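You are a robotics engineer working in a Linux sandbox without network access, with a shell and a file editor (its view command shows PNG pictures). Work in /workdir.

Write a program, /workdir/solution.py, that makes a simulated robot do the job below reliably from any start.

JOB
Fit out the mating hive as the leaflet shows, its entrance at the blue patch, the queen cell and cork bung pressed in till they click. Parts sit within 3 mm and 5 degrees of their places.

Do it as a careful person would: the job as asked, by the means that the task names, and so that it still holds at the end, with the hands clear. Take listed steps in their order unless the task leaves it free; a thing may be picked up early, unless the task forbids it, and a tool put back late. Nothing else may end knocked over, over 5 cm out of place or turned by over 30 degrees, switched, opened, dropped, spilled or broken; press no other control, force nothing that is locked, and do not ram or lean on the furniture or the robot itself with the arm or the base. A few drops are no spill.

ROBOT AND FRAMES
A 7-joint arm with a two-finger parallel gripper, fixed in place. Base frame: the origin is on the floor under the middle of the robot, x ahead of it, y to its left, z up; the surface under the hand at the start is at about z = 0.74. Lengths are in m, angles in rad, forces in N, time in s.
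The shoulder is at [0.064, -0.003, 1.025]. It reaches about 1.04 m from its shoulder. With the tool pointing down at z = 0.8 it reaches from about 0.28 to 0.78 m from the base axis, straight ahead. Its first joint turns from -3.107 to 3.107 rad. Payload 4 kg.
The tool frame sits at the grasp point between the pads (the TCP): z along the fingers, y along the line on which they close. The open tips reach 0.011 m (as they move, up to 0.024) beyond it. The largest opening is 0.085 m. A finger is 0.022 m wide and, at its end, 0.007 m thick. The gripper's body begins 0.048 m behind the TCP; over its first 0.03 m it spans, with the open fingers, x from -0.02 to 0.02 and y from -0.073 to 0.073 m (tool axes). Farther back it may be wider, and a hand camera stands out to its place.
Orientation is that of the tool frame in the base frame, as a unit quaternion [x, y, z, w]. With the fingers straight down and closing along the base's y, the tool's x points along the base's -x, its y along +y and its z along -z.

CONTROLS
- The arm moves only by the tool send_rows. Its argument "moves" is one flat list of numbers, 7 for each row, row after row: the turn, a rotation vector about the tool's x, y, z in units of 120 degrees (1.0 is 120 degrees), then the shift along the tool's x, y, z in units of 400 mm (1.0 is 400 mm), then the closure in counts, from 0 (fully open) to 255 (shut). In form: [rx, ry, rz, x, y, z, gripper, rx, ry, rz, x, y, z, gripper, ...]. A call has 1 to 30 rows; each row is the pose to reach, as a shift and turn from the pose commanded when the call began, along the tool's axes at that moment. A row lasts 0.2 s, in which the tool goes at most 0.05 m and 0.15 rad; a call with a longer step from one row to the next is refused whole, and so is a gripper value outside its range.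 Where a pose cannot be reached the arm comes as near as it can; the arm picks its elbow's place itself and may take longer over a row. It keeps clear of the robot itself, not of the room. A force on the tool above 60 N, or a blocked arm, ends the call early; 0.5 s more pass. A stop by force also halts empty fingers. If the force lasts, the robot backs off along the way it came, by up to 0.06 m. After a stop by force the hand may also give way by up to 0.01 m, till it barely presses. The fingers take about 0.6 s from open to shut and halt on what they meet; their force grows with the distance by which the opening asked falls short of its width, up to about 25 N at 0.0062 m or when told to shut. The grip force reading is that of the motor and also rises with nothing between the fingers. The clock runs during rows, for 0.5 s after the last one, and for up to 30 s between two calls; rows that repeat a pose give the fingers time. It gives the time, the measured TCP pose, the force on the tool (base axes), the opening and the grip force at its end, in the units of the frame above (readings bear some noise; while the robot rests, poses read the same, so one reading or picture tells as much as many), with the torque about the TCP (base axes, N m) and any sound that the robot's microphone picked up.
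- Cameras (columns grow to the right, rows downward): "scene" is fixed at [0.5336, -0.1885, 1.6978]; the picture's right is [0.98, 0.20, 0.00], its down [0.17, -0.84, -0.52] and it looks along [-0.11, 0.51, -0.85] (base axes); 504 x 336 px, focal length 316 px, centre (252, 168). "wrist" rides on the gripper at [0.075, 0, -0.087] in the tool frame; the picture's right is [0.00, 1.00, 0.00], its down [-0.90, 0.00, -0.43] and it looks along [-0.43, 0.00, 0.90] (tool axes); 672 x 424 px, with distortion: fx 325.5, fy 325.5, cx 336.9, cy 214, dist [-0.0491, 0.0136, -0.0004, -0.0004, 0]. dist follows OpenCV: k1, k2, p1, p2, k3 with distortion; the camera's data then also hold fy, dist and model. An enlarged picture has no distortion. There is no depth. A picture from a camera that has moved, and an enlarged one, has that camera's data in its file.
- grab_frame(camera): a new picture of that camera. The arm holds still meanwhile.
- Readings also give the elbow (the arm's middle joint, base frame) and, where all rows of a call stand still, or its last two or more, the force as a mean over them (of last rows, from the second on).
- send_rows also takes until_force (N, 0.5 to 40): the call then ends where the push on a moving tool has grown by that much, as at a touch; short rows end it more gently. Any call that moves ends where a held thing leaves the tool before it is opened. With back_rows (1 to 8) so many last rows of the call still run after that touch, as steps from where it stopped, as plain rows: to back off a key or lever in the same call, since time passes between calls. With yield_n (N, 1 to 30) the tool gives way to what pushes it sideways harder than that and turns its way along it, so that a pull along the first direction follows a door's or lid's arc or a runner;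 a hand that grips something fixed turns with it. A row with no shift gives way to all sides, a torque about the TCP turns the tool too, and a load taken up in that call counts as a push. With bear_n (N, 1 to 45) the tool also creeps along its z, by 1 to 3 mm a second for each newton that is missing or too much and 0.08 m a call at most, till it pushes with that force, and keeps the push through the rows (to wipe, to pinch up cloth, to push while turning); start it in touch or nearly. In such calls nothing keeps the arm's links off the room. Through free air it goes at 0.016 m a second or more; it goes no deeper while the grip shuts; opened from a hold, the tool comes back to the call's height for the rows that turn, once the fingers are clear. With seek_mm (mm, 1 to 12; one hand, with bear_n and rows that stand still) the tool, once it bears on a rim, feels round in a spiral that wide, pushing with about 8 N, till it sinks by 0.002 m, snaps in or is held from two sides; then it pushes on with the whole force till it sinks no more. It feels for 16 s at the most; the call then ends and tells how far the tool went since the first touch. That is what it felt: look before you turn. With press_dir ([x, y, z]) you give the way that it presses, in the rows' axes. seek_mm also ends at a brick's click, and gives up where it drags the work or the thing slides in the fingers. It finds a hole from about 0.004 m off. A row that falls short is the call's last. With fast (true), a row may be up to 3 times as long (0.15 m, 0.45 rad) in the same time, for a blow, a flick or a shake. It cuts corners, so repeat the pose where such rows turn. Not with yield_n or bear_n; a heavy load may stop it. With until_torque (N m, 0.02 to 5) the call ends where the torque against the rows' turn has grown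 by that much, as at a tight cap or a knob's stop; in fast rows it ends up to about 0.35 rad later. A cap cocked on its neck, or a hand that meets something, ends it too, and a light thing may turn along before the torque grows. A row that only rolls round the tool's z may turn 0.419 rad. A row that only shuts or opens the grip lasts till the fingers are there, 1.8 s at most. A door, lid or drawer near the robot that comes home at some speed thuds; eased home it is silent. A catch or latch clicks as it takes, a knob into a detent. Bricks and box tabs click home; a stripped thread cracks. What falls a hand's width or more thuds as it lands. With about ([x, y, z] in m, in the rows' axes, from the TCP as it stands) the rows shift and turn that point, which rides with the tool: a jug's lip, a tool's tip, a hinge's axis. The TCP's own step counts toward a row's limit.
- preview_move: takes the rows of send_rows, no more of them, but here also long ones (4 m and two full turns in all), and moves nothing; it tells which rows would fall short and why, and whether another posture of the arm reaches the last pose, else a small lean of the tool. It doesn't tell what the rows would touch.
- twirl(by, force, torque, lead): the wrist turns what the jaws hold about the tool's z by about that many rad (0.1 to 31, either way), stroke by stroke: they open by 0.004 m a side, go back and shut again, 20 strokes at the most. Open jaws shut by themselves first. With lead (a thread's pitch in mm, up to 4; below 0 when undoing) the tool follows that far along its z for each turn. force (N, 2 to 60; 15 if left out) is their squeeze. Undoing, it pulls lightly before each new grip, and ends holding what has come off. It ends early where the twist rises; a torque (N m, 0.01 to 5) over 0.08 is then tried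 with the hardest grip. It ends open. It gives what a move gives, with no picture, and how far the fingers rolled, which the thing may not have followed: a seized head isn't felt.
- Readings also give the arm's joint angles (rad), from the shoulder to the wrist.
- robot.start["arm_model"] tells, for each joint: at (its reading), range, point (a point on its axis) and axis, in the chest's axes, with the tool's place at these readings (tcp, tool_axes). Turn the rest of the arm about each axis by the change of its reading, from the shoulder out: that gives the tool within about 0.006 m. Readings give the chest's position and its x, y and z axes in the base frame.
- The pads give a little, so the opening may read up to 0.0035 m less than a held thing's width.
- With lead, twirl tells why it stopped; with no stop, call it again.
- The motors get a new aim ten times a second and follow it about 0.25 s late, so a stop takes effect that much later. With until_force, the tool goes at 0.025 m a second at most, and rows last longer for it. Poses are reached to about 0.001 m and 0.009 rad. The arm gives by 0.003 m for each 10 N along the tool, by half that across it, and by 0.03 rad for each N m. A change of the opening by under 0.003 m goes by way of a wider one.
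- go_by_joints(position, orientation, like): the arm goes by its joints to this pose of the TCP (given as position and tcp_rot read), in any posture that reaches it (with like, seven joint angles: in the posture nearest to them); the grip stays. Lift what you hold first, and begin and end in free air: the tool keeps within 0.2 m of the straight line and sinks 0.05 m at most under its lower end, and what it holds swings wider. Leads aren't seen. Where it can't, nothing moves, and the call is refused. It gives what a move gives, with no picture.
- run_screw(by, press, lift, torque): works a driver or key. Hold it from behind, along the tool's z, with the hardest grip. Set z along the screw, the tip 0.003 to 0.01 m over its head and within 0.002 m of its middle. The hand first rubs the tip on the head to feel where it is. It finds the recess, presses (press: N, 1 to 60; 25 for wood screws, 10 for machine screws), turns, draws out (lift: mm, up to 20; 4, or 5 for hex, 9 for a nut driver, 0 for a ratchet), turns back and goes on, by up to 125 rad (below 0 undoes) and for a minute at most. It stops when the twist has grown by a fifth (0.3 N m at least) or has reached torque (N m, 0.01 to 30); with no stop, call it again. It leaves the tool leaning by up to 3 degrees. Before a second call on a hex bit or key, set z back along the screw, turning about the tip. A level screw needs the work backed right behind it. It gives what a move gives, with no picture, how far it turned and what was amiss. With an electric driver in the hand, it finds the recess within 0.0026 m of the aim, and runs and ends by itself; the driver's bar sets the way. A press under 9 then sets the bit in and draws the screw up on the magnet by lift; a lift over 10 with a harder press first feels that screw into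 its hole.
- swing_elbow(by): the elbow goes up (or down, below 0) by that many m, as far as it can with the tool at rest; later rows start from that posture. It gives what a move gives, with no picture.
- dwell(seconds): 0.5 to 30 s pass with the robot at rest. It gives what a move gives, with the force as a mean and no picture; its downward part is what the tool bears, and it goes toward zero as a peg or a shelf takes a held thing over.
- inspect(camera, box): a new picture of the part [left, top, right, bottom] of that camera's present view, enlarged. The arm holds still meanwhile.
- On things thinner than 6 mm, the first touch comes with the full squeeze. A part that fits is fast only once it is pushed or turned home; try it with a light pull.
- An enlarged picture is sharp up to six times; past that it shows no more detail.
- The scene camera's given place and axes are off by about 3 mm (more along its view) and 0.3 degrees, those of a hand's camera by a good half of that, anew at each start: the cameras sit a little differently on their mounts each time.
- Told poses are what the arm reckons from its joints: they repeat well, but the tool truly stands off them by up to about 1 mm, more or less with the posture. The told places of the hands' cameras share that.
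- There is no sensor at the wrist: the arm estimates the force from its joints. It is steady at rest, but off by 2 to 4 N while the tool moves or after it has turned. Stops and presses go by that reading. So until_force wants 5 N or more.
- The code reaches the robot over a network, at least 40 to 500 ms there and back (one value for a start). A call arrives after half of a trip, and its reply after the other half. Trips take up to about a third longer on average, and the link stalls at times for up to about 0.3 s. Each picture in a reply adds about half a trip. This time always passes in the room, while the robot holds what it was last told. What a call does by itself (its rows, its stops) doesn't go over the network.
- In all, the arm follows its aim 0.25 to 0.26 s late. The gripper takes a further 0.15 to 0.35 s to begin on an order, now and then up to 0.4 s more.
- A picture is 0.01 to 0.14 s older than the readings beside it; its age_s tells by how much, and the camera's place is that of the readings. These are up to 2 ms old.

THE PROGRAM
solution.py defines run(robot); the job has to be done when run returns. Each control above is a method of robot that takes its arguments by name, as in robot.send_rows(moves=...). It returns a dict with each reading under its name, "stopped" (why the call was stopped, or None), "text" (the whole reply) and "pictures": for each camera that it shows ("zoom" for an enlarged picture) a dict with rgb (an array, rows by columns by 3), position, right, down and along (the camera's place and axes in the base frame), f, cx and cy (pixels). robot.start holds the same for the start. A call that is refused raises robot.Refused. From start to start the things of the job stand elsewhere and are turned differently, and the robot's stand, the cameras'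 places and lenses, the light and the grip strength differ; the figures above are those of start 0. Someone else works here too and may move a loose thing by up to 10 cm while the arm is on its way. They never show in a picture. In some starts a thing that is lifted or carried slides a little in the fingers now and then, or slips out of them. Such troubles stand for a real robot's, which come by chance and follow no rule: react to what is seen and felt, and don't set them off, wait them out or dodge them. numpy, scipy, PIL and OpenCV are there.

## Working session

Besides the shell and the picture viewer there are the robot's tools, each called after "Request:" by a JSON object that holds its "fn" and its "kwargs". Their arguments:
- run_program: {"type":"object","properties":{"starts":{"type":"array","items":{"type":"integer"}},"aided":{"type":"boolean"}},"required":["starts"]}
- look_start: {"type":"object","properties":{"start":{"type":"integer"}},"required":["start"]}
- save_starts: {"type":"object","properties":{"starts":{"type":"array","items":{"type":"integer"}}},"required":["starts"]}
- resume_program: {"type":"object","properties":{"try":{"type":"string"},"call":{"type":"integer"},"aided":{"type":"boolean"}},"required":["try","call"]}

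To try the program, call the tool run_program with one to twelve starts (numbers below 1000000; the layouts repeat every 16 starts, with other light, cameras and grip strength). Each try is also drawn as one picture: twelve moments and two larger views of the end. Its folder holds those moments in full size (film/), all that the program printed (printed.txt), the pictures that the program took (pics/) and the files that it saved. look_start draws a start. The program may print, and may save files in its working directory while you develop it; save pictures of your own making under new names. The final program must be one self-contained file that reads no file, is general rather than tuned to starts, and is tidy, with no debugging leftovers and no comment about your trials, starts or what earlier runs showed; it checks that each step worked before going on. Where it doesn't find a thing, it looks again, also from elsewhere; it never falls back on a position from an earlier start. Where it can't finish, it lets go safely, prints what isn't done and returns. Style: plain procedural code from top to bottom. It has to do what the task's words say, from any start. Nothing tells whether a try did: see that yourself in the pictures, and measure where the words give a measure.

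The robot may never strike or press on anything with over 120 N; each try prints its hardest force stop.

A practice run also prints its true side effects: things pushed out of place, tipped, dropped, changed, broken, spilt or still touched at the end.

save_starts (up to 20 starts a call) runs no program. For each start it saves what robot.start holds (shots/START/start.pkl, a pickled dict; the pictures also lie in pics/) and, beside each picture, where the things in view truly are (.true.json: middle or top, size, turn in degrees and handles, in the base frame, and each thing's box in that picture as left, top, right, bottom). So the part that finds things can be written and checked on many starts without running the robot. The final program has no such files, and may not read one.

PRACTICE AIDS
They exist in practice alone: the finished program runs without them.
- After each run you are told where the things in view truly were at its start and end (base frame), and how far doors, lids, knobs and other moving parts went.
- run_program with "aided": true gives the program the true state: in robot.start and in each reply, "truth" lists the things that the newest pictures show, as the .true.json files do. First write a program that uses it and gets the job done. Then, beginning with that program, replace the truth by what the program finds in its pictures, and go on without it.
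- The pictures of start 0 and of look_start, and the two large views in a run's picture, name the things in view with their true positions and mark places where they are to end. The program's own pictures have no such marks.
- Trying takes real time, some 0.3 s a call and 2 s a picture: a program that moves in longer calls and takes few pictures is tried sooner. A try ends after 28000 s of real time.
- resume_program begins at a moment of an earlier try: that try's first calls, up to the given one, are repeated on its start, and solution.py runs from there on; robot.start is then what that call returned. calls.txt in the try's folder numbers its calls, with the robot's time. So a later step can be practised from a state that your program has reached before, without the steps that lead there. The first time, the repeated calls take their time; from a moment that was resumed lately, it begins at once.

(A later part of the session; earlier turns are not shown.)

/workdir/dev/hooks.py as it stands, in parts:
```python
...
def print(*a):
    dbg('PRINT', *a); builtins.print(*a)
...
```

```bash
cd /workdir; grep -n "clicked" solution.py | head -3; python3 - <<'E'
import glob,os
for d in sorted(glob.glob('runs/046_*'))+sorted(glob.glob('runs/047_*')):
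    P=sorted(glob.glob(d+'/pics/*.png'),key=lambda p:int(os.path.basename(p).split('_')[0]))
    n=[int(os.path.basename(p).split('_')[0]) for p in P]
    sc=[i for i,p in enumerate(P) if 'scene' in p]
    gaps=lambda e:[n[i]-n[i-1] for i in range(e-3,e)]
    print(d[-3:],'calls between the last pictures: cell',gaps(sc[15]),'bung',gaps(sc[16]))
E
grep -n -i "open(\|pickle\|truth\|imwrite\|dbg\|start [0-9]\|trial" solution.py; python3 -m py_compile solution.py && echo compiles; cmp solution.py runs/047_start235/solution.py && echo "same as run"
```

```text
620:        state["clicked"] = True
1746:        return state["tool"][2, 3] < tool_at(z=height + slack)[2, 3] or name in ROUND and state["clicked"]
1763:        state["clicked"] = False
212 calls between the last pictures: cell [8, 15, 3] bung [8, 14, 3]
213 calls between the last pictures: cell [8, 16, 3] bung [9, 15, 3]
214 calls between the last pictures: cell [8, 16, 3] bung [9, 15, 3]
215 calls between the last pictures: cell [9, 15, 3] bung [8, 14, 3]
216 calls between the last pictures: cell [11, 15, 3] bung [10, 14, 3]
217 calls between the last pictures: cell [8, 16, 3] bung [9, 15, 3]
218 calls between the last pictures: cell [8, 15, 3] bung [9, 14, 3]
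219 calls between the last pictures: cell [8, 15, 4] bung [8, 14, 3]
220 calls between the last pictures: cell [8, 16, 3] bung [8, 14, 3]
221 calls between the last pictures: cell [8, 15, 3] bung [8, 14, 3]
222 calls between the last pictures: cell [8, 15, 3] bung [10, 14, 3]
223 calls between the last pictures: cell [11, 15, 3] bung [8, 14, 3]
224 calls between the last pictures: cell [8, 16, 3] bung [8, 15, 3]
225 calls between the last pictures: cell [12, 15, 3] bung [9, 14, 4]
226 calls between the last pictures: cell [10, 15, 3] bung [10, 14, 4]
227 calls between the last pictures: cell [10, 16, 3] bung [9, 14, 3]
228 calls between the last pictures: cell [10, 15, 3] bung [9, 14, 4]
229 calls between the last pictures: cell [8, 16, 3] bung [9, 15, 3]
230 calls between the last pictures: cell [8, 16, 3] bung [9, 15, 3]
231 calls between the last pictures: cell [8, 15, 4] bung [8, 14, 3]
232 calls between the last pictures: cell [10, 15, 3] bung [10, 14, 3]
233 calls between the last pictures: cell [8, 15, 3] bung [9, 14, 3]
234 calls between the last pictures: cell [8, 15, 3] bung [10, 14, 3]
235 calls between the last pictures: cell [8, 16, 3] bung [9, 14, 3]
524:    """Let trial moves of a pose slide to the nearest edges; gives moves, scores and the best one's firmness."""
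1019:        trials = [middle @ turn(z=yaw) @ inverse(middle) @ pose for yaw in ((0, 180) if name in ONE_WAY_ROUND else (0,))]
1020:        score, pose = best_first(weigh(name, trial, views, spread) for trial in trials)[0]
compiles
same as run
```

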